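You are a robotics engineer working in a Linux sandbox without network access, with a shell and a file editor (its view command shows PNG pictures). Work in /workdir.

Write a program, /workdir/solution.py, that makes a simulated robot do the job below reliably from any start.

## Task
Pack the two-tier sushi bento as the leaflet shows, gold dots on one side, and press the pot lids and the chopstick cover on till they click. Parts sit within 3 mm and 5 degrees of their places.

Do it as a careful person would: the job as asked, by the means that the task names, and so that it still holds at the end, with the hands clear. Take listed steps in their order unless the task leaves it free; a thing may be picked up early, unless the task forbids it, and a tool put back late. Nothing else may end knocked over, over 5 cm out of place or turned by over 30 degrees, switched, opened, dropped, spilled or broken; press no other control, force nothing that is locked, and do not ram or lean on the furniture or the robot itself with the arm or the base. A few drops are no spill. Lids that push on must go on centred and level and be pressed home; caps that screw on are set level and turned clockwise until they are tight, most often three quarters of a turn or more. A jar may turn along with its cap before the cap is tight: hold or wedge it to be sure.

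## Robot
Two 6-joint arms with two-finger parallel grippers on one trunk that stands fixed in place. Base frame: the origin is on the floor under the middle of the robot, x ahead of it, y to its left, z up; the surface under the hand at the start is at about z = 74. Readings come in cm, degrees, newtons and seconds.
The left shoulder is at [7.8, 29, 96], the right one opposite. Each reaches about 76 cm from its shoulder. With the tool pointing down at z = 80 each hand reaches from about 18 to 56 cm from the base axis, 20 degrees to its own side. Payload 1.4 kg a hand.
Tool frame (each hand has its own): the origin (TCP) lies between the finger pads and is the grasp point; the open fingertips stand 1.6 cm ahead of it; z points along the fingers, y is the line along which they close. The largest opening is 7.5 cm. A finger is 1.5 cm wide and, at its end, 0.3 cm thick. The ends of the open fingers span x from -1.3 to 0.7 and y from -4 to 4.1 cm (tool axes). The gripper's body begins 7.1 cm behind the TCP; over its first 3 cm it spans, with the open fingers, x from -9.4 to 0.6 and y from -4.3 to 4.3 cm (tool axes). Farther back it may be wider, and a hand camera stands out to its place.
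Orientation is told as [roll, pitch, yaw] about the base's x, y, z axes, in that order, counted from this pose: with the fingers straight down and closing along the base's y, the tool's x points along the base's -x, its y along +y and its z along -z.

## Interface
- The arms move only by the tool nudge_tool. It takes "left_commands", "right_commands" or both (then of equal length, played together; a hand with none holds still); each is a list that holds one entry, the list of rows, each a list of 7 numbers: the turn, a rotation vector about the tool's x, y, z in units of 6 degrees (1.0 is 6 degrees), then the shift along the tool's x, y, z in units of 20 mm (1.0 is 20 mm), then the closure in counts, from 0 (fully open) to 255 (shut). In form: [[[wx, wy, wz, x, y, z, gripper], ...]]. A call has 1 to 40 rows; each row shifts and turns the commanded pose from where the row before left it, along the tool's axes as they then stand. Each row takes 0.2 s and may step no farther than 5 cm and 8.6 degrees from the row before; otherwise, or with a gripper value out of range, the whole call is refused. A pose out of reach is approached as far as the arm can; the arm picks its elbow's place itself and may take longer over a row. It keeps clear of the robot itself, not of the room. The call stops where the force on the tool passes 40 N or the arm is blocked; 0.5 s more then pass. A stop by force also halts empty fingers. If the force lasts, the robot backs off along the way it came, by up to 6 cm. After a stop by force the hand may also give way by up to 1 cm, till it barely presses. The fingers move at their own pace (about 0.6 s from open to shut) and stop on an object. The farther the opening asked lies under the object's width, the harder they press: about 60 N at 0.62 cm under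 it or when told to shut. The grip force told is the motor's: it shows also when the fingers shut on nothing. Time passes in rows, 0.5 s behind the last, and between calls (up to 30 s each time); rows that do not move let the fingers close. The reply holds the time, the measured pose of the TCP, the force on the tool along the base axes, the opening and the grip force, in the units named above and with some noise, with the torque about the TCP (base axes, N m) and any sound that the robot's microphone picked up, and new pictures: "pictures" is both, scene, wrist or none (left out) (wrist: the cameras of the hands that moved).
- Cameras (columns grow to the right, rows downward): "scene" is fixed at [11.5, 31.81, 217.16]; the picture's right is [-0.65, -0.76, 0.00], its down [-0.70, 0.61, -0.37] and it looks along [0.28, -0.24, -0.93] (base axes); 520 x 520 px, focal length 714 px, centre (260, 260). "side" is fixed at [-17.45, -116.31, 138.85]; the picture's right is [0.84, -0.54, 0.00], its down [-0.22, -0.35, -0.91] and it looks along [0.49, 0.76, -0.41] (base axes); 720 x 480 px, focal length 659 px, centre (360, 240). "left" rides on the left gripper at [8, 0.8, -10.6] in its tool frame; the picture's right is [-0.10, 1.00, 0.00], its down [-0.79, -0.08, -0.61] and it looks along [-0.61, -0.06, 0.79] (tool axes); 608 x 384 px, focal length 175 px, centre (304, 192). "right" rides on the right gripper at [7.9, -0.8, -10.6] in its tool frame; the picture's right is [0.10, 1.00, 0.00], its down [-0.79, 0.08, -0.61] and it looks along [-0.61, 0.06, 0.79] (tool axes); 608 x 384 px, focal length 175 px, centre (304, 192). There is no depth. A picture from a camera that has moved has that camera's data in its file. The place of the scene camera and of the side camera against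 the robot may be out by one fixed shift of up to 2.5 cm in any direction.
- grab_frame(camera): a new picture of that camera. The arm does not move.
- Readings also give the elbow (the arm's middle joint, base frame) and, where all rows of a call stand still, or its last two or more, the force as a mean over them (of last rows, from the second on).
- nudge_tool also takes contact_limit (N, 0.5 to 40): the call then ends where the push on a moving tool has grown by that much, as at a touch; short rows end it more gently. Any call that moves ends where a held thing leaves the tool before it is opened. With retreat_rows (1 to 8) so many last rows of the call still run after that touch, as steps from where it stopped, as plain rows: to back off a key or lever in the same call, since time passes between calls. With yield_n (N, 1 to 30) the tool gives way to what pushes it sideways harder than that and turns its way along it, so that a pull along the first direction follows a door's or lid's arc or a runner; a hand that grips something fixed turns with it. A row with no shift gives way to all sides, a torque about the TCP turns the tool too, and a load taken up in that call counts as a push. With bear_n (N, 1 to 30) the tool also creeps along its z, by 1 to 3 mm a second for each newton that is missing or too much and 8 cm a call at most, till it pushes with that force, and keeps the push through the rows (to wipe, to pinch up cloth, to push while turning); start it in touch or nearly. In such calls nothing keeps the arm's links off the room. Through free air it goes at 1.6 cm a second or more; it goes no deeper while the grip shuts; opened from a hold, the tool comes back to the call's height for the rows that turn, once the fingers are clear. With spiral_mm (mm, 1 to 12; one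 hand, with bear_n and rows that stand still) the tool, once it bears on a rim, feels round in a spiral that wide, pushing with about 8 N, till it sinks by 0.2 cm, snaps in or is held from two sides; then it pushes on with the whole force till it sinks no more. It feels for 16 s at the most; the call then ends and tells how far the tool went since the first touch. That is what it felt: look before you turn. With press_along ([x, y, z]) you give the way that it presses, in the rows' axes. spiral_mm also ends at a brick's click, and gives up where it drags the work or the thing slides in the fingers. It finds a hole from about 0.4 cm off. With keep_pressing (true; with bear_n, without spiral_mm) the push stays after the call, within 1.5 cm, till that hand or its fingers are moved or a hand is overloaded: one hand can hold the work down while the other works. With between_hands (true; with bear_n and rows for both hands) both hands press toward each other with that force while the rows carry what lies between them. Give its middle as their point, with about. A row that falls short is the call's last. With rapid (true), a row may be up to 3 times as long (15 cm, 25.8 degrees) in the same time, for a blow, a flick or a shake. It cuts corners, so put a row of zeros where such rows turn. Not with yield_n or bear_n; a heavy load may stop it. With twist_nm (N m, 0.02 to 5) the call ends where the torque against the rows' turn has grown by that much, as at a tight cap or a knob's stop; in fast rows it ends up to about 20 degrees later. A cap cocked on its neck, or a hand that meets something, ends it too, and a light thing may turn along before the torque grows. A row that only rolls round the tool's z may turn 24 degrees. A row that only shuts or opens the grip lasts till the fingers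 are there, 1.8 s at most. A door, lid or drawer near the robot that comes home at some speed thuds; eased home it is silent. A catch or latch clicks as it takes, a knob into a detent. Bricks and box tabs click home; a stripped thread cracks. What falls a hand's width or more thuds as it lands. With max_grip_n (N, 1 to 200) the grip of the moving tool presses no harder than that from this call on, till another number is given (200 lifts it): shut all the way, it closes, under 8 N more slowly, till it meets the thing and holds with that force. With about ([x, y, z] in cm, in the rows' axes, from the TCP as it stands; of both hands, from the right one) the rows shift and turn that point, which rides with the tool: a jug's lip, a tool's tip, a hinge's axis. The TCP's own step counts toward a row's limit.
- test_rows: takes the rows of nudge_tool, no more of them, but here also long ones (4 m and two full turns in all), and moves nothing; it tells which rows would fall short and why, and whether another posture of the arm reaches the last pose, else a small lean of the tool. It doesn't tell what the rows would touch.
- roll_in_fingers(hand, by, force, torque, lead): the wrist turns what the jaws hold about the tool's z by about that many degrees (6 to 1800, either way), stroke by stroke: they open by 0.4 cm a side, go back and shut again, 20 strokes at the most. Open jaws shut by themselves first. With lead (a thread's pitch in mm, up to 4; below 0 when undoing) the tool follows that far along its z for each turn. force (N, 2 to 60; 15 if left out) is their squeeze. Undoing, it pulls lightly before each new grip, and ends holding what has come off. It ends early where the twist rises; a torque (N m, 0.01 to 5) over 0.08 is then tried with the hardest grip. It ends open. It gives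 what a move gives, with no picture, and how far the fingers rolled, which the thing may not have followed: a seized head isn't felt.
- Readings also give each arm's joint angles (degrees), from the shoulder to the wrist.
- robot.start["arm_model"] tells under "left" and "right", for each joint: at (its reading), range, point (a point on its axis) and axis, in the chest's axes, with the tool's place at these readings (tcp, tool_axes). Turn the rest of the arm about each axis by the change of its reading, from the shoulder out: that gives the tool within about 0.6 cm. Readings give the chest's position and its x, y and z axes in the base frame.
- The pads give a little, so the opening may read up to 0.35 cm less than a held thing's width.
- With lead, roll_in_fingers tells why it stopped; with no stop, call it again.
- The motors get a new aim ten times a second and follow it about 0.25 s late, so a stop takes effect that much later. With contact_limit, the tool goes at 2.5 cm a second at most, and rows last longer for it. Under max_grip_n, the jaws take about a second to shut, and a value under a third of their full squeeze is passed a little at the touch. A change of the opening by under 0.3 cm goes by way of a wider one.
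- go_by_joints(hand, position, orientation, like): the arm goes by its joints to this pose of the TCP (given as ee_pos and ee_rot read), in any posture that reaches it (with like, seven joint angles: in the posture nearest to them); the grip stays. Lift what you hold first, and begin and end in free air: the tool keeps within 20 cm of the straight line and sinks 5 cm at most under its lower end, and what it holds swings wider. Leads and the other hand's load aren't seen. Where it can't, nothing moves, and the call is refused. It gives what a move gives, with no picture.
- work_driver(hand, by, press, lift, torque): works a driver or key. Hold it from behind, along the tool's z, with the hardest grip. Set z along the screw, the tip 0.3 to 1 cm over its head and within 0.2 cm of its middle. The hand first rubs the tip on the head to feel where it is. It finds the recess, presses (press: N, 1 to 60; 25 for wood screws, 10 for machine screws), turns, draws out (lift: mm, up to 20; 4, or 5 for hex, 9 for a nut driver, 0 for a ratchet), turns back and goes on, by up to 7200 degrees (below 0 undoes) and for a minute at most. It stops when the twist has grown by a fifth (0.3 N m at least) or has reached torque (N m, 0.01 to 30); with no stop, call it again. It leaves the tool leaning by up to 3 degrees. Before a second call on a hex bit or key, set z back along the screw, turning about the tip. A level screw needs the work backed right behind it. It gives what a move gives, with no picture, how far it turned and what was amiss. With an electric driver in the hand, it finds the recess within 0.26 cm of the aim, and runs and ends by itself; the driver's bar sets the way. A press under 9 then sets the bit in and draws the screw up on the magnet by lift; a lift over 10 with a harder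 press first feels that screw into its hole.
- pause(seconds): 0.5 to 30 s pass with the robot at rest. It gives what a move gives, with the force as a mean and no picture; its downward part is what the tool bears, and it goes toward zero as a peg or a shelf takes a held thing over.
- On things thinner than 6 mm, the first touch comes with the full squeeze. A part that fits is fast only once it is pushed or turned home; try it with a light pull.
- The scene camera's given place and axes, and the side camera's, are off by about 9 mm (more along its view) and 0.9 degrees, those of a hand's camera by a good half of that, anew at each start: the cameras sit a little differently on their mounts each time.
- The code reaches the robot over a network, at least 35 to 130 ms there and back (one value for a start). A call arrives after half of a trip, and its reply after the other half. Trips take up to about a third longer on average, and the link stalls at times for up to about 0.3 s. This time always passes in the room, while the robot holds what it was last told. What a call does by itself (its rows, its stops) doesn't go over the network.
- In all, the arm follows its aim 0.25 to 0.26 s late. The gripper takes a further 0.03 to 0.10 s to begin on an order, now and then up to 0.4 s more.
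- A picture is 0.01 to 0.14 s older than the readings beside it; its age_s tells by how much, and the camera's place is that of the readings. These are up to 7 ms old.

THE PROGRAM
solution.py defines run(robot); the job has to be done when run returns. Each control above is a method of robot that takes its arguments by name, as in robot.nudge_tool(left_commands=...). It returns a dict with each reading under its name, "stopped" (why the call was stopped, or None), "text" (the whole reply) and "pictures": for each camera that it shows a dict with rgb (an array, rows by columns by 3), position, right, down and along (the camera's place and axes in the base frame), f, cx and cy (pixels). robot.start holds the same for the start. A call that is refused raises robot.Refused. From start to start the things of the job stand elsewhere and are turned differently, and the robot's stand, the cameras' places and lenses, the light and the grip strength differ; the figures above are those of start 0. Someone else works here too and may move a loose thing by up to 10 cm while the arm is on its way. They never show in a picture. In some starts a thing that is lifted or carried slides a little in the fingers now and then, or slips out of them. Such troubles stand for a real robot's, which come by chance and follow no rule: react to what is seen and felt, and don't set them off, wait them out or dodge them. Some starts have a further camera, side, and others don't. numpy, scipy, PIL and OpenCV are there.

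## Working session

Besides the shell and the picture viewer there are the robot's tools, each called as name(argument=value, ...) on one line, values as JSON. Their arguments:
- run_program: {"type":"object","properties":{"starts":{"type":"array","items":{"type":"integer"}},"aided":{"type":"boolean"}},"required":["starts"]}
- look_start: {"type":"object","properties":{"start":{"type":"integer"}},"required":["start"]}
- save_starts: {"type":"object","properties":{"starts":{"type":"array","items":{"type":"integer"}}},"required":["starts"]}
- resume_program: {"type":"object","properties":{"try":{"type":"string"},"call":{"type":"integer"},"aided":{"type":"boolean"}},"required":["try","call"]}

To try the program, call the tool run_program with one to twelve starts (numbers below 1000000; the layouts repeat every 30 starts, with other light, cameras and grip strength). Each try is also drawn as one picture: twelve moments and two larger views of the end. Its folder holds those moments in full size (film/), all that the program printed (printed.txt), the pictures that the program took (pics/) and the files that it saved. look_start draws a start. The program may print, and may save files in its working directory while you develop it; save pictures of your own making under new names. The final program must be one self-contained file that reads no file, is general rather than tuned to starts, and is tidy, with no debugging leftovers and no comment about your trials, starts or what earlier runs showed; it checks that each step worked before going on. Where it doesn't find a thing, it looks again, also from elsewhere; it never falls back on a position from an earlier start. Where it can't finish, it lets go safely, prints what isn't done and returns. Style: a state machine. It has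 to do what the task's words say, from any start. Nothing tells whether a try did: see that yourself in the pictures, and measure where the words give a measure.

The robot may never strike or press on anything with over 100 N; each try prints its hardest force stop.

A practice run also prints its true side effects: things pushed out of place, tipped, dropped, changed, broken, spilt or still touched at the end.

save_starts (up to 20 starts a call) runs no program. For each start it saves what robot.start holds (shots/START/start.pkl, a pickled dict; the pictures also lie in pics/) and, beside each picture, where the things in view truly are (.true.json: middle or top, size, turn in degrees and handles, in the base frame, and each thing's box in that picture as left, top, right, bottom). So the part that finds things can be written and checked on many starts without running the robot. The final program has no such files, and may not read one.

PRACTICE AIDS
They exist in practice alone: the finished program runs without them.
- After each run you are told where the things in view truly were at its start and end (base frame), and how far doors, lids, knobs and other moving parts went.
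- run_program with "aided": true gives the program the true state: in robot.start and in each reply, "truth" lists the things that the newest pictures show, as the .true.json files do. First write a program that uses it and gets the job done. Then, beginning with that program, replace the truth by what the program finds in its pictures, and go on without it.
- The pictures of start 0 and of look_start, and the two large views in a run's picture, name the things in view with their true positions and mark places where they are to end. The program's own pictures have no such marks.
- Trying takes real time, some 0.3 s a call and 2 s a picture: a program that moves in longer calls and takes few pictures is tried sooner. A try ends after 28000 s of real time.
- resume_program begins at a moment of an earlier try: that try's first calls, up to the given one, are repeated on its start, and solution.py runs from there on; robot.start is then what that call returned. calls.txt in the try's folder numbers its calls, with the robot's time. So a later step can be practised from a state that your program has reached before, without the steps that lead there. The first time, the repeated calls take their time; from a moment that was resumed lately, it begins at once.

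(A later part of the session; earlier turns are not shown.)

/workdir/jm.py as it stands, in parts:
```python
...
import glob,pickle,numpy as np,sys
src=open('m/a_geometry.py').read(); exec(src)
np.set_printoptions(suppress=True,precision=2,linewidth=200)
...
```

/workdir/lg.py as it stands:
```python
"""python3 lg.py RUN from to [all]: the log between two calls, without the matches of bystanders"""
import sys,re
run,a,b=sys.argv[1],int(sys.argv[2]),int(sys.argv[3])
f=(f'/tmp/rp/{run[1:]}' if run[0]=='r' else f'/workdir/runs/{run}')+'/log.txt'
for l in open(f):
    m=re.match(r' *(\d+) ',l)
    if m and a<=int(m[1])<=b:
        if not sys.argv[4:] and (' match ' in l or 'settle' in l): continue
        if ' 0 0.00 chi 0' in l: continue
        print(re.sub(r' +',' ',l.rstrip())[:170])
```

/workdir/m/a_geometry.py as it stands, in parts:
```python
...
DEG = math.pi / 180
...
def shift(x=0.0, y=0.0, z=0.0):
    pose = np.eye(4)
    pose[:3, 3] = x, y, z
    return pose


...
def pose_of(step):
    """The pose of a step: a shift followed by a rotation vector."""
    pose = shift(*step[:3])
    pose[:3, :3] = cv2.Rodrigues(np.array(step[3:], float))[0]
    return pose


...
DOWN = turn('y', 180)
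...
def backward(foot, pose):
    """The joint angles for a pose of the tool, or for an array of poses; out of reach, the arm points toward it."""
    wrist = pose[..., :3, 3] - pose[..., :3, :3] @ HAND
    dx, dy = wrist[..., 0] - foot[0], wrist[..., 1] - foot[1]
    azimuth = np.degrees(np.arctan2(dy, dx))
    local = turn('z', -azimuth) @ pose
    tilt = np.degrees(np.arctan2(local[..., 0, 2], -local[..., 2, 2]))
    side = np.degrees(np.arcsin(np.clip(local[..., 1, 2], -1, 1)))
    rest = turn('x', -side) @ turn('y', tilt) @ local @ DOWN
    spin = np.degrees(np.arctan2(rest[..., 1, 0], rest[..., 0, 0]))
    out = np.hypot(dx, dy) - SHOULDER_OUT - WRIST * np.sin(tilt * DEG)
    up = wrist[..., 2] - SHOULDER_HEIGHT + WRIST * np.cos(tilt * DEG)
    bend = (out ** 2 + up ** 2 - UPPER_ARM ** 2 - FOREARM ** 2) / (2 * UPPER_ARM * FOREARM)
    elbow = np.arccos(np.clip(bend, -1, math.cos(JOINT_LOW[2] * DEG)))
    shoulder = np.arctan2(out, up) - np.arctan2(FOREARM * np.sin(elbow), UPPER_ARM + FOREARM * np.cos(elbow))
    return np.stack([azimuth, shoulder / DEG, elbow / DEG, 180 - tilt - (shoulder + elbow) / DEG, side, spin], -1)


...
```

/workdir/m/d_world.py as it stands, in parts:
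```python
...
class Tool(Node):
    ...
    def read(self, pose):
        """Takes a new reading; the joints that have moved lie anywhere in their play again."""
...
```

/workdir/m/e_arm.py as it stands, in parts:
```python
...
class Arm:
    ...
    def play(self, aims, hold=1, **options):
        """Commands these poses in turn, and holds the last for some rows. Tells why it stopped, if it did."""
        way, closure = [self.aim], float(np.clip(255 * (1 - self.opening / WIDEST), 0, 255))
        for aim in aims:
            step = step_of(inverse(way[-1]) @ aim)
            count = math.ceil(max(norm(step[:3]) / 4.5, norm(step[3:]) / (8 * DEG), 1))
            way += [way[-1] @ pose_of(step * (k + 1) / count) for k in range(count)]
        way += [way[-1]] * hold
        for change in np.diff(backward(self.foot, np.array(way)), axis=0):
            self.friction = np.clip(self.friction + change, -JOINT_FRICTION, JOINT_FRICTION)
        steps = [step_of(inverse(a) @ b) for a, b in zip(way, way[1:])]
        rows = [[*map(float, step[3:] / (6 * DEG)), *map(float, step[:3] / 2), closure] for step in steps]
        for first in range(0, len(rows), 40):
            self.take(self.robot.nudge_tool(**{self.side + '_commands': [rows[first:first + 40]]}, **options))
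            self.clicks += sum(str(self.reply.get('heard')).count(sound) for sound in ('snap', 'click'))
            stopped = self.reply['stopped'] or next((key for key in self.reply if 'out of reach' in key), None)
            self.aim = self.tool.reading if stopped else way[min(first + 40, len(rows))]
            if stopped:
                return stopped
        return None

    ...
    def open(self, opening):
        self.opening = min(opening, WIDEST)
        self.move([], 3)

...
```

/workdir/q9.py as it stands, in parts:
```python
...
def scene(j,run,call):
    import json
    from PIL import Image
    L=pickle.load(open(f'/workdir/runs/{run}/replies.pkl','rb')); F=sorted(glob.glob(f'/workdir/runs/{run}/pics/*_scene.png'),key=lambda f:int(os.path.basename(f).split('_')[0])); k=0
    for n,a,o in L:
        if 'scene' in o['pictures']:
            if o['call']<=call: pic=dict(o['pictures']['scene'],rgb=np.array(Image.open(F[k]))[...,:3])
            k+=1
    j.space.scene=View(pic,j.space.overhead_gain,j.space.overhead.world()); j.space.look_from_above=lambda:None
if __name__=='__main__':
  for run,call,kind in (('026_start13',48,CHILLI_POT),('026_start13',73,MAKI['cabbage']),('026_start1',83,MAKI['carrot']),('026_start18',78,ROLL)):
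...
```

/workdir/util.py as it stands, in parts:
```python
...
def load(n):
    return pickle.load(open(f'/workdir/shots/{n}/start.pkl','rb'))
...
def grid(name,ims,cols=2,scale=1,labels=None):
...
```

```bash
cd /workdir && cat > fr.py <<'E'
"""per start and arm: friction lag and settle quality"""
import sys,pickle,glob,re,numpy as np
exec(open('m/a_geometry.py').read())
np.set_printoptions(suppress=True,precision=2,linewidth=200)
def series(run,side):
    L=pickle.load(open(f'{run}/replies.pkl','rb')); foot=(6.0,30.0 if side=='left' else -30.0)
    def rd(o):
        p=shift(*o[side+'_ee_pos']); p[:3,:3]=Rotation.from_euler('xyz',o[side+'_ee_rot'],degrees=True).as_matrix(); return p@DOWN
    aim=rd(L[0][2]); out=[]
    for n,a,o in L[1:]:
        if side+'_commands' not in a: continue
        way=[aim]
        for r in a[side+'_commands'][0]: way.append(way[-1]@pose_of(np.r_[np.array(r[3:6])*2,np.array(r[:3])*6*DEG]))
        aim=way[-1]; r=rd(o)
        if o['stopped'] or any('out of reach' in k for k in o): aim=r
        out.append((o['call'],backward(foot,np.array(way)),backward(foot,r),o[side+'_force'],r,aim))
    return out
if __name__=='__main__':
  for run in sorted(glob.glob('runs/'+sys.argv[1]+'_*'),key=lambda s:int(s.split('start')[1])):
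    for side in ('right','left'):
        S=series(run,side); res=[]; gain=[]
        for j in range(6):
            X=[];Y=[]
            for (c0,w0,q0,*_),(c1,w1,q1,*_) in zip(S,S[1:]):
                d=w1[-1,j]-w1[0,j]; d0=w0[-1,j]-w0[0,j]
                if 0.8<abs(d)<4 and 0.8<abs(d0)<4 and d*d0<0 and np.abs(w1[-1]-w1[0]).max()<5:
                    Y.append(np.sign(d)*((w1[-1,j]-q1[j])-(w0[-1,j]-q0[j]))/2)
            res.append(np.median(Y) if len(Y)>3 else np.nan); gain.append(np.subtract(*np.percentile(Y,[75,25])) if len(Y)>3 else np.nan)
        print(run[5:].ljust(12),side.ljust(5),np.array(res),np.array(gain))
E
export OMP_NUM_THREADS=1; python fr.py 028
```

```text
028_start0   right [ nan 0.46 0.16 0.36  nan  nan] [ nan 0.06 0.3  0.55  nan  nan]
028_start0   left  [ nan 0.4  0.03 0.12  nan  nan] [ nan 0.15 0.64 0.6   nan  nan]
028_start1   right [ nan 0.51 0.24 0.32  nan  nan] [ nan 0.21 0.34 0.4   nan  nan]
028_start1   left  [ nan 0.52 0.34 0.21  nan  nan] [ nan 0.22 0.49 0.29  nan  nan]
028_start2   right [ nan 0.49 0.27 0.24  nan  nan] [ nan 0.11 0.39 0.38  nan  nan]
028_start2   left  [ nan 0.41 0.02 0.11  nan  nan] [ nan 0.21 0.39 0.47  nan  nan]
028_start4   right [ nan 0.38 0.23 0.27  nan  nan] [ nan 0.26 0.48 0.4   nan  nan]
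028_start4   left  [  nan  0.48 -0.09  0.27   nan   nan] [ nan 0.1  0.58 0.45  nan  nan]
028_start6   right [ nan 0.52 0.4  0.47  nan  nan] [ nan 0.24 0.65 0.43  nan  nan]
028_start6   left  [ nan 0.44 0.08 0.13  nan  nan] [ nan 0.23 0.77 0.43  nan  nan]
028_start9   right [ nan 0.5  0.15 0.17  nan  nan] [ nan 0.16 0.29 0.44  nan  nan]
028_start9   left  [ nan  nan  nan 0.14  nan  nan] [ nan  nan  nan 0.14  nan  nan]
028_start11  right [ nan 0.44 0.06 0.19  nan  nan] [ nan 0.22 0.51 0.27  nan  nan]
028_start11  left  [ nan  nan 0.43 0.33  nan  nan] [ nan  nan 0.11 0.25  nan  nan]
028_start13  right [ nan 0.46 0.23 0.37  nan  nan] [ nan 0.1  0.3  0.52  nan  nan]
028_start13  left  [ nan  nan  nan 0.44  nan  nan] [ nan  nan  nan 0.44  nan  nan]
028_start15  right [ nan 0.52 0.2  0.37  nan  nan] [ nan 0.37 0.29 0.57  nan  nan]
028_start15  left  [ nan  nan 0.19 0.43  nan  nan] [ nan  nan 0.24 0.26  nan  nan]
028_start16  right [ nan 0.48 0.15 0.19  nan  nan] [ nan 0.08 0.19 0.25  nan  nan]
028_start16  left  [nan nan nan nan nan nan] [nan nan nan nan nan nan]
028_start17  right [ nan 0.42 0.15 0.33  nan  nan] [ nan 0.23 0.49 0.55  nan  nan]
028_start17  left  [  nan  0.31 -0.03  0.09   nan   nan] [ nan 0.69 0.63 0.4   nan  nan]
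028_start18  right [ nan 0.45 0.29 0.27  nan  nan] [ nan 0.15 0.37 0.33  nan  nan]
028_start18  left  [ nan  nan 0.28 0.3   nan  nan] [ nan  nan 0.42 0.36  nan  nan]
```

```bash
cd /workdir && cat > q10.py <<'E'
import sys; from fr import *
S=series('runs/'+sys.argv[1],sys.argv[2]); a,b=int(sys.argv[3]),int(sys.argv[4])
L={o['call']:o for n,_,o in pickle.load(open(f'runs/{sys.argv[1]}/replies.pkl','rb'))}
for c,w,q,f,r,aim in S:
    if a<=c<=b: print(c,len(w)-1,'t%.1f'%L[c]['clock'],'aim',w[-1],'lag',w[-1]-q,L[c][sys.argv[2]+'_joint angles'])
E
python q10.py 028_start16 right 130 156
```

```text
130 9 t273.9 aim [50.31 69.93 19.27 65.07 15.4  36.52] lag [-0.08  1.14 -1.68  1.07  0.29  0.5 ] [50.4, 68.8, 0.0, 34.7, 50.3, 74.9, -36.0]
131 1 t274.7 aim [50.31 69.93 19.27 65.07 15.4  36.52] lag [-0.08  1.1  -1.59  1.02  0.29  0.51] [50.4, 68.8, 0.0, 34.7, 50.3, 74.9, -36.0]
132 2 t276.0 aim [50.2  75.06  9.   71.77 16.55 36.64] lag [-0.17  2.64 -5.08  2.01  0.35  0.19] [50.4, 72.2, 0.0, 28.4, 55.7, 73.8, -36.5]
133 2 t277.0 aim [50.06 75.    9.   70.15 16.55 36.4 ] lag [-0.2   2.02 -2.86  1.27  0.22 -0.02] [50.3, 73.0, 0.0, 25.7, 55.0, 73.7, -36.4]
134 2 t278.0 aim [50.01 75.53  9.   71.54 16.42 36.21] lag [-0.2   1.5  -4.29  2.1   0.09  0.  ] [50.2, 74.0, 0.0, 27.1, 55.7, 73.7, -36.2]
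135 3 t279.2 aim [50.14 74.85 11.81 70.76 16.46 36.6 ] lag [-0.13  0.81 -1.87  1.11  0.03  0.36] [50.3, 74.1, 0.0, 27.2, 56.0, 73.6, -36.2]
136 1 t279.9 aim [50.14 74.85 11.81 70.76 16.46 36.6 ] lag [-0.13  0.81 -1.87  1.11  0.03  0.36] [50.3, 74.1, 0.0, 27.2, 56.0, 73.6, -36.2]
137 3 t281.4 aim [49.75 74.83 12.47 67.82 16.34 36.75] lag [-0.26  1.36 -2.76  0.91 -0.05  0.37] [50.0, 73.8, 0.0, 28.4, 53.5, 73.7, -36.4]
138 2 t282.4 aim [49.71 76.03 10.59 68.65 16.26 36.76] lag [-0.34  1.92 -3.15  1.6  -0.04  0.37] [50.0, 74.3, 0.0, 27.2, 53.5, 73.7, -36.4]
139 2 t283.4 aim [49.66 75.98 11.41 68.63 16.27 36.75] lag [-0.32  1.85 -3.03  1.77 -0.06  0.31] [50.0, 74.2, 0.0, 28.0, 53.3, 73.7, -36.5]
140 3 t284.5 aim [49.7  75.76 13.25 66.34 16.25 36.67] lag [-0.29  0.68 -0.8   0.15 -0.1   0.19] [50.0, 75.0, 0.0, 28.0, 52.3, 73.7, -36.5]
141 3 t285.7 aim [49.75 74.23 16.63 63.89 16.2  36.55] lag [-0.27 -0.89  0.9  -1.09 -0.13  0.1 ] [50.0, 75.1, 0.0, 29.5, 51.2, 73.7, -36.5]
142 3 t286.9 aim [49.8  73.51 19.56 61.09 16.17 36.44] lag [-0.19 -0.29 -0.05 -0.31 -0.03  0.12] [50.0, 73.8, 0.0, 33.4, 47.6, 73.9, -36.3]
143 2 t288.1 aim [49.9  74.94 18.28 62.28 16.27 36.45] lag [-0.09  1.18 -2.87  1.58  0.06  0.13] [50.0, 73.8, 0.0, 34.8, 47.0, 73.8, -36.3]
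144 1 t288.8 aim [49.9  74.94 18.28 62.28 16.27 36.45] lag [-0.15  1.05 -2.35  1.33  0.07  0.14] [50.1, 73.7, 0.0, 34.7, 46.9, 73.8, -36.3]
145 2 t290.0 aim [49.9  78.94  9.   68.03 16.76 36.45] lag [-0.21  1.9  -3.81  2.5   0.52  0.23] [50.1, 77.0, 0.0, 26.6, 51.8, 73.8, -36.2]
146 2 t290.9 aim [49.85 79.14  9.   68.54 16.98 36.58] lag [-0.15  1.21 -3.24  1.75  0.05  0.13] [50.0, 78.1, 0.0, 25.7, 53.2, 73.1, -36.4]
147 2 t291.9 aim [49.92 77.93  9.   67.57 16.2  36.48] lag [-0.12  0.91 -1.63  0.51 -0.24 -0.03] [50.0, 77.0, 0.0, 24.5, 53.3, 73.5, -36.5]
148 3 t293.1 aim [49.95 79.9   9.22 67.54 16.2  36.32] lag [-0.13  1.45 -1.54  0.75 -0.17 -0.04] [50.1, 78.8, 0.0, 23.8, 53.4, 73.7, -36.3]
149 2 t294.1 aim [49.93 78.81  9.37 67.76 16.27 36.31] lag [-0.1   1.25 -3.43  1.6  -0.09  0.02] [50.0, 77.5, 0.0, 26.6, 52.4, 73.7, -36.3]
150 2 t295.1 aim [49.97 78.68  9.   67.82 16.35 36.37] lag [-0.24  1.58 -2.42  1.2   0.07  0.05] [50.2, 77.0, 0.0, 25.4, 52.7, 73.7, -36.3]
151 2 t296.2 aim [49.83 80.3   9.   67.94 16.51 36.4 ] lag [-0.24  2.51 -5.02  3.1   0.14  0.1 ] [50.1, 77.6, 0.0, 28.1, 50.9, 73.6, -36.3]
152 6 t298.4 aim [49.83 80.3   9.   67.94 16.51 36.4 ] lag [-0.18  2.2  -2.95  1.49  0.    0.1 ] [50.0, 78.3, 0.0, 25.3, 53.0, 73.5, -36.3]
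153 3 t299.5 aim [49.82 78.61  9.   68.89 16.51 36.41] lag [-0.19  1.2  -1.8   0.73 -0.01  0.06] [50.0, 77.3, 0.0, 24.9, 54.2, 73.5, -36.3]
154 3 t300.7 aim [49.79 77.65  9.   69.98 16.5  36.39] lag [-0.22  0.12 -0.76  0.62 -0.03  0.04] [50.0, 77.5, 0.0, 23.5, 55.6, 73.5, -36.3]
155 3 t301.9 aim [49.77 77.09  9.   70.41 16.48 36.37] lag [-0.19  0.41 -0.91  0.49 -0.05  0.01] [50.0, 76.9, 0.0, 23.2, 56.4, 73.5, -36.3]
156 1 t302.7 aim [49.77 77.09  9.   70.41 16.48 36.37] lag [-0.19  0.41 -0.91  0.49 -0.05  0.01] [50.0, 76.9, 0.0, 23.2, 56.4, 73.5, -36.3]
```

```bash
cd /workdir && sed -n 140,175p m/a_geometry.py; grep -h " move " runs/028_*/log.txt | grep divider | cut -c1-120
```

```text
    up = wrist[..., 2] - SHOULDER_HEIGHT + WRIST * np.cos(tilt * DEG)
    bend = (out ** 2 + up ** 2 - UPPER_ARM ** 2 - FOREARM ** 2) / (2 * UPPER_ARM * FOREARM)
    elbow = np.arccos(np.clip(bend, -1, math.cos(JOINT_LOW[2] * DEG)))
    shoulder = np.arctan2(out, up) - np.arctan2(FOREARM * np.sin(elbow), UPPER_ARM + FOREARM * np.cos(elbow))
    return np.stack([azimuth, shoulder / DEG, elbow / DEG, 180 - tilt - (shoulder + elbow) / DEG, side, spin], -1)


def within_range(q):
    return np.clip(q, JOINT_LOW + JOINT_SPARE * [0, 0.5, 0, 0.5, 0.5, 0.5], JOINT_HIGH - JOINT_SPARE / 2)


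def strain(q):
    """How awkward joint angles are: infinite near their limits."""
    cost = (np.maximum(50 - q[..., 2], 0) / 30) ** 2 + (q[..., 4] / 45) ** 2 + (q[..., 5] / 110) ** 4
    return np.where(((q > JOINT_LOW + JOINT_SPARE) & (q < JOINT_HIGH - JOINT_SPARE)).all(-1), cost, np.inf)


# --------------------------------------------------------------------------------------- solids

class Solid:
    """The convex hull of some points."""

    def __init__(self, points):
        hull = ConvexHull(points)
        self.points = hull.points[hull.vertices]
        self.centre = self.points.mean(0)
        self.planes = np.unique(hull.equations.round(5) + 0.0, axis=0)
        edges = [(np.delete(corners, k), face, other)
                 for face, corners in enumerate(hull.simplices) for k, other in enumerate(hull.neighbors[face])
                 if face < other and hull.equations[face, :3] @ hull.equations[other, :3] < 0.99999]
        self.edges = np.array([hull.points[ends] for ends, _, _ in edges])
        self.sides = np.array([hull.equations[[face, other]] for _, face, other in edges])

    def silhouette(self, eye):
        facing = self.sides[..., :3] @ eye + self.sides[..., 3] > 0
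        return self.edges[facing[:, 0] != facing[:, 1]]
  49 move divider left 11.8 black tier [ -4.39   0.     2.86   0.   -39.79   0.  ]
 165 move divider left 3.0 black tier [ -2.25   0.     2.94   0.   -24.87   0.  ]
1036 move divider left 14.7 red tier [ -2.43   0.     2.82   0.   -45.76   0.  ]
1042 move divider left 14.7 red tier [ -2.43   0.     2.82   0.   -45.76   0.  ]
1052 move divider right 14.0 red tier [ -2.43   0.     2.82   0.   -45.76   0.  ]
  49 move divider right 5.6 black tier [ -2.33   0.     2.9    0.   -32.83   0.  ]
  79 move divider right 5.8 black tier [ -4.33   0.     2.9    0.   -32.83   0.  ]
 238 move divider right 5.0 black tier [ -2.33   0.     2.9    0.   -32.83   0.  ]
1374 move divider right 1.9 red tier [ -2.25   0.     2.94   0.   -24.87   0.  ]
  51 move divider right 3.4 black tier [ -4.25   0.     2.94   0.   -24.87   0.  ]
 113 move divider left 1.4 black tier [ -2.16   0.     2.98   0.   -14.92   0.  ]
 837 move divider right 3.5 red tier [ -4.25   0.     2.94   0.   -24.87   0.  ]
 846 move divider right 3.5 red tier [ -4.25   0.     2.94   0.   -24.87   0.  ]
 855 move divider right 3.5 red tier [ -4.25   0.     2.94   0.   -24.87   0.  ]
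 864 move divider right 3.5 red tier [ -4.25   0.     2.94   0.   -24.87   0.  ]
 873 move divider right 3.5 red tier [ -4.25   0.     2.94   0.   -24.87   0.  ]
  49 move divider right 0.1 black tier [ -0.16   0.     2.98   0.   -14.92   0.  ]
 157 move divider right 0.4 black tier [ -0.16   0.     2.98   0.   -14.92   0.  ]
 834 move divider right 0.2 red tier [ -0.16   0.     2.98   0.   -14.92   0.  ]
  51 move divider right 0.5 black tier [ -2.16   0.     2.98   0.   -14.92   0.  ]
 158 move divider right 1.2 black tier [ -2.16   0.     2.98   0.   -14.92   0.  ]
1003 move divider right 0.1 red tier [ -0.16   0.     2.98   0.   -14.92   0.  ]
  49 move divider right 5.7 black tier [ -4.33   0.     2.9    0.   -32.83   0.  ]
 127 move divider right 3.4 black tier [ -4.25   0.     2.94   0.   -24.87   0.  ]
  49 move divider right 0.1 black tier [-0.05  0.    3.    0.   -4.97  0.  ]
 115 move divider right 0.2 black tier [-0.05  0.    3.    0.   -4.97  0.  ]
 958 move divider right 0.2 red tier [-0.05  0.    3.    0.   -4.97  0.  ]
  49 move divider right 6.4 black tier [ -4.33   0.     2.9    0.   -32.83   0.  ]
 197 move divider right 3.2 black tier [ -4.25   0.     2.94   0.   -24.87   0.  ]
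1002 move divider right 2.1 red tier [ -2.25   0.     2.94   0.   -24.87   0.  ]
  49 move divider right 0.7 black tier [ -2.16   0.     2.98   0.   -14.92   0.  ]
 134 move divider right 0.6 black tier [ -2.16   0.     2.98   0.   -14.92   0.  ]
 926 move divider right 0.4 red tier [ -0.16   0.     2.98   0.   -14.92   0.  ]
  49 move divider right 2.4 black tier [ -2.25   0.     2.94   0.   -24.87   0.  ]
 121 move divider right 2.5 black tier [ -2.25   0.     2.94   0.   -24.87   0.  ]
1075 move divider right 2.1 red tier [ -2.25   0.     2.94   0.   -24.87   0.  ]
  51 move divider right 1.4 black tier [ -2.16   0.     2.98   0.   -14.92   0.  ]
 155 move divider right 0.5 black tier [ -2.16   0.     2.98   0.   -14.92   0.  ]
1011 move divider right 0.2 red tier [ -0.16   0.     2.98   0.   -14.92   0.  ]
  49 move divider right 0.9 black tier [ -2.16   0.     2.98   0.   -14.92   0.  ]
 107 move divider right 0.1 black tier [ -0.16   0.     2.98   0.   -14.92   0.  ]
 843 move divider right 0.2 red tier [ -0.16   0.     2.98   0.   -14.92   0.  ]
```

```bash
cd /workdir && for r in "0 1020 1150" "1 380 440" "4 1100 1215" "17 1020 1100" "18 1060 1140"; do set -- $r; echo "=== $1"; python lg.py 028_start$1 $2 $3 | grep -E "move|width|in hand|seated|TROUBLE|TRUTH divider.*rel" | awk '/TRUTH/{t=$0;next}{print $0 ((/seated/)? "  |" substr(t,index(t,"yaw")):"")}' | cut -c1-150 | head -14; done
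```

```text
=== 0
1026 seated? [0. 0.] [-0.02 0.03 0.07 0.08 -0.1 0.02] 0  |
1036 move divider left 14.7 red tier [ -2.43 0. 2.82 0. -45.76 0. ]
1038 TROUBLE the divider is not where it was
1042 move divider left 14.7 red tier [ -2.43 0. 2.82 0. -45.76 0. ]
1047 TROUBLE the divider is not where it was
1052 move divider right 14.0 red tier [ -2.43 0. 2.82 0. -45.76 0. ]
1068 width 0.22 0.3 59.6 [ 0. 0.07 0.1 -0.38 0.09 -0.52]
1071 in hand [-0.08 0.05 -0.11 0.02 0.39 0.01]
1089 seated? [0. 0.] [ 0.34 0.16 3.18 0.25 -0.35 0.33] 0  |yaw 0.0 lean 0.6/1 rel [ 0.38 0.13 -0.08]
1094 seated? [0. 0.] [ 0.4 -0.03 3.78 0.19 -0.64 -0.45] 0  |yaw -0.7 lean 0.8/1 rel [ 0.35 0.05 -0.08]
1105 seated? [0. 0.] [ 0.36 0.04 3.58 0.17 -0.75 0.02] 0  |yaw -0.1 lean 0.9/1 rel [ 0.41 0.11 -0.08]
1115 seated? [0. 0.09] [ 0.36 0.03 3.69 0.15 -0.59 -0.08] 0  |yaw -0.3 lean 0.7/1 rel [ 0.4 0.11 -0.06]
1125 seated? [ 0. -0.09] [ 0.4 0.05 3.62 0.34 -1.08 -0.12] 0  |yaw -0.4 lean 1.3/1 rel [ 0.42 0.12 -0.04]
1135 seated? [0. 0.18] [ 0.36 0.23 3.59 0.08 -0.65 -0.15] 0  |yaw -0.4 lean 0.8/1 rel [ 0.39 0.11 -0.07]
=== 1
 393 seated? [0. 0.18] [ 0.24 0.02 3.42 0.12 -0.05 -0.46] 0  |yaw -0.5 lean 0.1/1 rel [ 0.29 0.08 -0.24]
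 434 seated? [ 0. -0.18] [ 0.39 -0.12 2.5 0.22 -0.93 -0.44] 0  |yaw 0.1 lean 1.0/2 rel [ 0.34 0.14 -0.26]
 436 TROUBLE the divider does not go in
=== 4
1118 seated? [0. 0.] [ 0.23 -0.01 2.54 0.15 -0.27 -0.05] 0  |yaw -0.9 lean 0.4/1 rel [ 0.37 0.02 -0.13]
1133 seated? [0. 0.] [-0.07 -0.03 3.51 -0.14 -0.03 -0.04] 0  |yaw -0.9 lean 0.2/1 rel [ 0.38 0.01 -0.16]
1148 seated? [0. 0.] [-0.18 0.07 3.43 0.14 0.56 0.11] 0  |yaw -0.8 lean 0.9/2 rel [ 0.29 0.01 -0.23]
1166 seated? [0. 0.09] [ 0.01 0.1 3.49 -0.29 -0.16 0.06] 0  |yaw -0.8 lean 0.0/1 rel [ 0.36 -0.06 -0.18]
1182 seated? [ 0. -0.09] [ 0.13 0.03 3.5 0.48 -0.44 0.13] 0  |yaw -0.7 lean 0.8/1 rel [ 0.27 -0.05 -0.16]
1197 seated? [0. 0.18] [ 0.18 0.08 3.52 0.31 -0.57 -0.13] 0  |yaw -1.1 lean 0.7/1 rel [ 0.31 -0.1 -0.15]
1209 seated? [ 0. -0.18] [ 0.05 0.03 3.48 0.23 -0.27 -0.01] 0  |yaw -0.9 lean 0.5/2 rel [ 0.29 -0.04 -0.19]
1210 TROUBLE the divider does not go in
=== 17
1035 seated? [0. 0.09] [-0.06 0.05 0.7 -0.04 -0.13 -0.02] 0  |yaw -0.1 lean 0.3/2 rel [-0.09 0.01 0.43]
1056 seated? [ 0. -0.09] [-0.06 -0. 0.7 0. -0.04 -0.24] 0  |yaw -0.4 lean 0.3/2 rel [-0.1 0.06 0.43]
1076 seated? [0. 0.18] [-0.06 0.05 0.75 -0.17 -0.1 0.04] 0  |yaw -0.0 lean 0.2/2 rel [-0.09 -0.09 0.48]
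1096 seated? [ 0. -0.18] [-0.06 0. 0.65 0.11 -0.17 -0.07] 0  |yaw 0.0 lean 0.5/2 rel [-0.19 0.06 0.38]
1098 TROUBLE the divider does not go in
=== 18
1060 seated? [0. 0.] [-0.01 0.01 3.66 -0.08 -0.04 0.14] 0  |yaw -0.6 lean 0.1/0 rel [ 0.15 0.06 -0.09]
1075 seated? [0.3 0. ] [ 0.65 0.09 3.65 0.16 -0.55 0.03] 0  |yaw -0.7 lean 0.5/0 rel [ 0.2 0.02 -0.1 ]
1096 seated? [-0.3 0. ] [-0.27 -0.01 3.67 0.07 -0.16 0.05] 0  |yaw -0.7 lean 0.2/0 rel [ 0.19 0.04 -0.09]
1114 seated? [0.6 0. ] [ 1.08 0.07 3.58 0.16 -1.24 0.06] 0  |yaw -0.6 lean 1.2/1 rel [ 0.12 0. -0.18]
1135 seated? [-0.6 0. ] [-0.6 -0.01 3.67 -0.04 -0.25 0.06] 0  |yaw -0.7 lean 0.2/0 rel [ 0.16 0.05 -0.08]
1136 TROUBLE the divider does not go in
```

```bash
cd /workdir && python lg.py 028_start11 828 850 | cut -c1-400; grep -h "REPLY" runs/028_start11/log.txt | head -3 | cut -c1-900; python q10.py 028_start11 right 836 841;  python q10.py 028_start11 left 830 841; grep -h "REPLY" runs/028_start6/log.txt | grep reach| head -3 | cut -c1-900; python q10.py 028_start6 right 1036 1041
```

```text
 828 snap 154 ['red tier', 'black tier'] [True, None]
 828 TRUTH red tier [ 0.25 -0.34 0.06] yaw -0.1 lean 0.3/0 rel [-0.03 -0.05 0.02]
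 828 TRUTH black tier [ 0.28 -0.29 0.05] yaw -0.1 lean 0.0/0
 828 seated? [0. 0.] [-0.05 0.08 0.02 0.22 0.11 -0.03] 0
 828 STATE RELEASE 20 red tier real 1209
 831 rise [0.41 0.23 1.61]
 832 STATE CHECK 20 red tier real 1212
 832 route 0.3 0 2
 833 swing right 12 [24.51 56.67 27.71 95.12 0.7 -0.11] lead [ 0.03 0.12 -0.16]
 834 snap 155 ['black tier', 'red tier'] [None, True]
 834 TRUTH black tier [ 0.28 -0.29 0.05] yaw -0.1 lean 0.0/0 rel [ 0.07 0.04 -0.09]
 834 TRUTH red tier [ 0.21 -0.33 0.14] yaw -0.3 lean 0.1/0
 834 CHECK red tier [-0.06 0.04 0.09 0.12 0.09 -0.16]
 834 flat [-0.06 0.03] 0.07 0.2
 834 TRUTH red tier [ 0.2 -0.33 0.06] yaw -0.2 lean 0.1/0 rel [-0.08 -0.04 0.02]
 834 TRUTH black tier [ 0.27 -0.29 0.05] yaw -0.1 lean 0.0/0
 834 STATE CHOOSE 20 red tier real 1215
 834 STATE LOCATE 20 divider real 1215
 834 route 0.3 0 0
 835 swing right 35 [-85.49 -20.43 105.5 85.13 -0.13 0.39] lead [ 0.24 -0.25 0.1 ]
 835 route 0.3 0 0
 836 swing left 15 [ -2.34 9.69 117.46 52.15 0.02 1.94] lead [-0.03 -0.23 -0.28]
 837 snap 156 ['divider'] [True]
 837 TRUTH divider [-0.16 0.15 0.03] yaw -0.5 lean 4.5/0
 837 STATE PLAN 20 divider real 1223
 837 move divider right 3.5 red tier [ -4.25 0. 2.94 0. -24.87 0. ]
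 837 STATE APPROACH 20 divider real 1223
 837 route 0.3 0 0
 838 swing left 15 [ 12.02 -33.87 111.63 87.73 0.07 -0.11] lead [-0.28 -0.09 0.05]
 838 route 0.3 0 0
 840 REPLY None [] {'right hand out of reach, approached as far as the arm can': 'row 8 (row 8: the arm would meet the other arm; short by 1.0 cm and 1.0 degrees)'}
 840 TROUBLE the right arm stopped: right hand out of reach, approached as far as the arm can
 840 STATE RECOVER 20 divider real 1229
 840 route 0.3 0 0
 842 swing right 52 [-84.42 -19.98 105.35 84.64 0.07 -0.18] lead [-0.22 -0. 0.16]
 842 route 0.3 0 0
 843 swing left 21 [-84.69 -20.29 105.11 85.38 -0.18 0.09] lead [-0.02 -0.22 -0.03]
 844 STATE CHOOSE 20 divider real 1236
 844 STATE LOCATE 20 divider real 1236
 844 route 0.3 0 4
 845 swing left 22 [ -3.27 9.99 117.07 51.75 0.25 2.37] lead [-0.37 0.09 -0.24]
 846 snap 157 ['divider'] [True]
 846 TRUTH divider [-0.15 0.16 0.04] yaw -0.4 lean 4.6/0
 846 STATE PLAN 20 divider real 1239
 846 move divider right 3.5 red tier [ -4.25 0. 2.94 0. -24.87 0. ]
 846 STATE APPROACH 20 divider real 1240
 846 route 0.3 0 0
 847 swing left 15 [ 11.79 -34.35 111.6 88.15 0.05 0.2 ] lead [-0.11 0.03 -0.05]
 847 route 0.3 0 2
 849 REPLY None [] {'right hand out of reach, approached as far as the arm can': 'row 9 (row 9: the arm would meet the other arm; short by 1.1 cm and 1.0 degrees)'}
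 849 TROUBLE the right arm stopped: right hand out of reach, approached as far as the arm can
 849 STATE RECOVER 20 divider real 1246
 849 route 0.3 0 0
 840 REPLY None [] {'right hand out of reach, approached as far as the arm can': 'row 8 (row 8: the arm would meet the other arm; short by 1.0 cm and 1.0 degrees)'}
 849 REPLY None [] {'right hand out of reach, approached as far as the arm can': 'row 9 (row 9: the arm would meet the other arm; short by 1.1 cm and 1.0 degrees)'}
 858 REPLY None [] {'right hand out of reach, approached as far as the arm can': 'row 9 (row 9: the arm would meet the other arm; short by 1.1 cm and 1.0 degrees)'}
839 40 t1383.8 aim [43.97 53.56 26.86 78.07 -1.98  2.79] lag [ 0.38 -0.1  -0.04  0.33 -0.35  0.08] [43.6, 53.6, 0.0, 40.8, 63.9, 91.7, -2.7]
840 13 t1386.1 aim [73.39 70.29  9.   76.15 -2.41  3.34] lag [ 6.96  4.41 -4.65 -0.8  -0.16  0.7 ] [66.4, 65.8, 0.0, 27.6, 63.1, 92.2, -2.7]
841 40 t1394.8 aim [-53.12  -2.04  85.74  83.46  -0.47   0.55] lag [-1.27 -0.21 -0.32  0.69  0.22  0.51] [-51.9, -1.8, 0.0, 99.8, 69.0, 90.7, -0.1]
836 14 t1370.5 aim [ -2.94   9.75 118.13  51.08   0.17   2.47] lag [-0.6   0.06  0.67 -1.07  0.15  0.53] [2.3, 9.7, 0.0, 131.3, 38.3, 90.0, 1.9]
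837 1 t1371.3 aim [ -2.94   9.75 118.13  51.08   0.17   2.47] lag [-0.6   0.06  0.64 -1.05  0.15  0.53] [2.3, 9.7, 0.0, 131.3, 38.3, 90.1, 1.9]
838 14 t1374.9 aim [ 12. -35. 112.  88.   0.   0.] lag [-0.02 -1.13  0.37  0.27 -0.07  0.11] [-12.0, -33.9, 0.0, 125.4, 74.0, 90.1, -0.1]
1040 REPLY None [] {'right hand out of reach, approached as far as the arm can': 'row 3 (row 3: the arm would meet the other arm; short by 2.2 cm and 0.0 degrees)'}
1036 3 t1757.0 aim [67.02 64.32 34.16 64.7   3.99 27.04] lag [ 0.02 -1.01  1.   -0.68  0.25 -0.33] [67.0, 65.3, 0.0, 46.9, 51.6, 86.3, -27.4]
1037 4 t1758.3 aim [66.94 63.19 33.37 66.76  4.03 27.04] lag [-0.03 -1.23  0.97 -0.61  0.33 -0.39] [67.0, 64.5, 0.0, 46.0, 53.7, 86.3, -27.4]
1038 1 t1759.1 aim [66.94 63.19 33.37 66.76  4.03 27.04] lag [-0.03 -1.23  0.96 -0.59  0.33 -0.39] [67.0, 64.5, 0.0, 46.0, 53.7, 86.3, -27.4]
1039 3 t1760.4 aim [66.93 62.75 31.93 68.64  4.03 27.05] lag [-0.04 -0.8   0.1  -0.17  0.33 -0.38] [67.0, 63.6, 0.0, 45.4, 55.1, 86.3, -27.4]
1040 25 t1761.8 aim [ 18.58  22.82  87.11  55.05  -4.24 -11.39] lag [-48.37 -40.57  65.31 -24.38  -7.91 -38.8 ] [66.9, 63.5, 0.0, 35.3, 65.8, 86.3, -27.5]
1041 40 t1770.5 aim [-63.9   -8.45  93.46  84.38   0.5    3.81] lag [-0.03 -0.32  0.26 -0.19 -0.47 -0.39] [-63.9, -8.1, 0.0, 106.9, 70.9, 89.0, -4.2]
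```

```bash
cd /workdir && ls shots/11 shots/11/pics; python - <<'E'
import cv2,numpy as np
from util import grid
import glob
ims=[]
for s in (11,6,0):
    for n in ('scene','side'):
        f=glob.glob(f'shots/{s}/pics/*{n}.png')
        if f: ims.append(cv2.resize(cv2.imread(f[0])[...,::-1],(600,520) if n=='side' else (600,600))[:520])
grid('a',ims,3,1)
E
```

```text
shots/11:
pics
start.pkl

shots/11/pics:
000_left.json
000_left.png
000_left.true.json
000_right.json
000_right.png
000_right.true.json
000_scene.json
000_scene.png
000_scene.true.json
000_side.json
000_side.png
000_side.true.json
```

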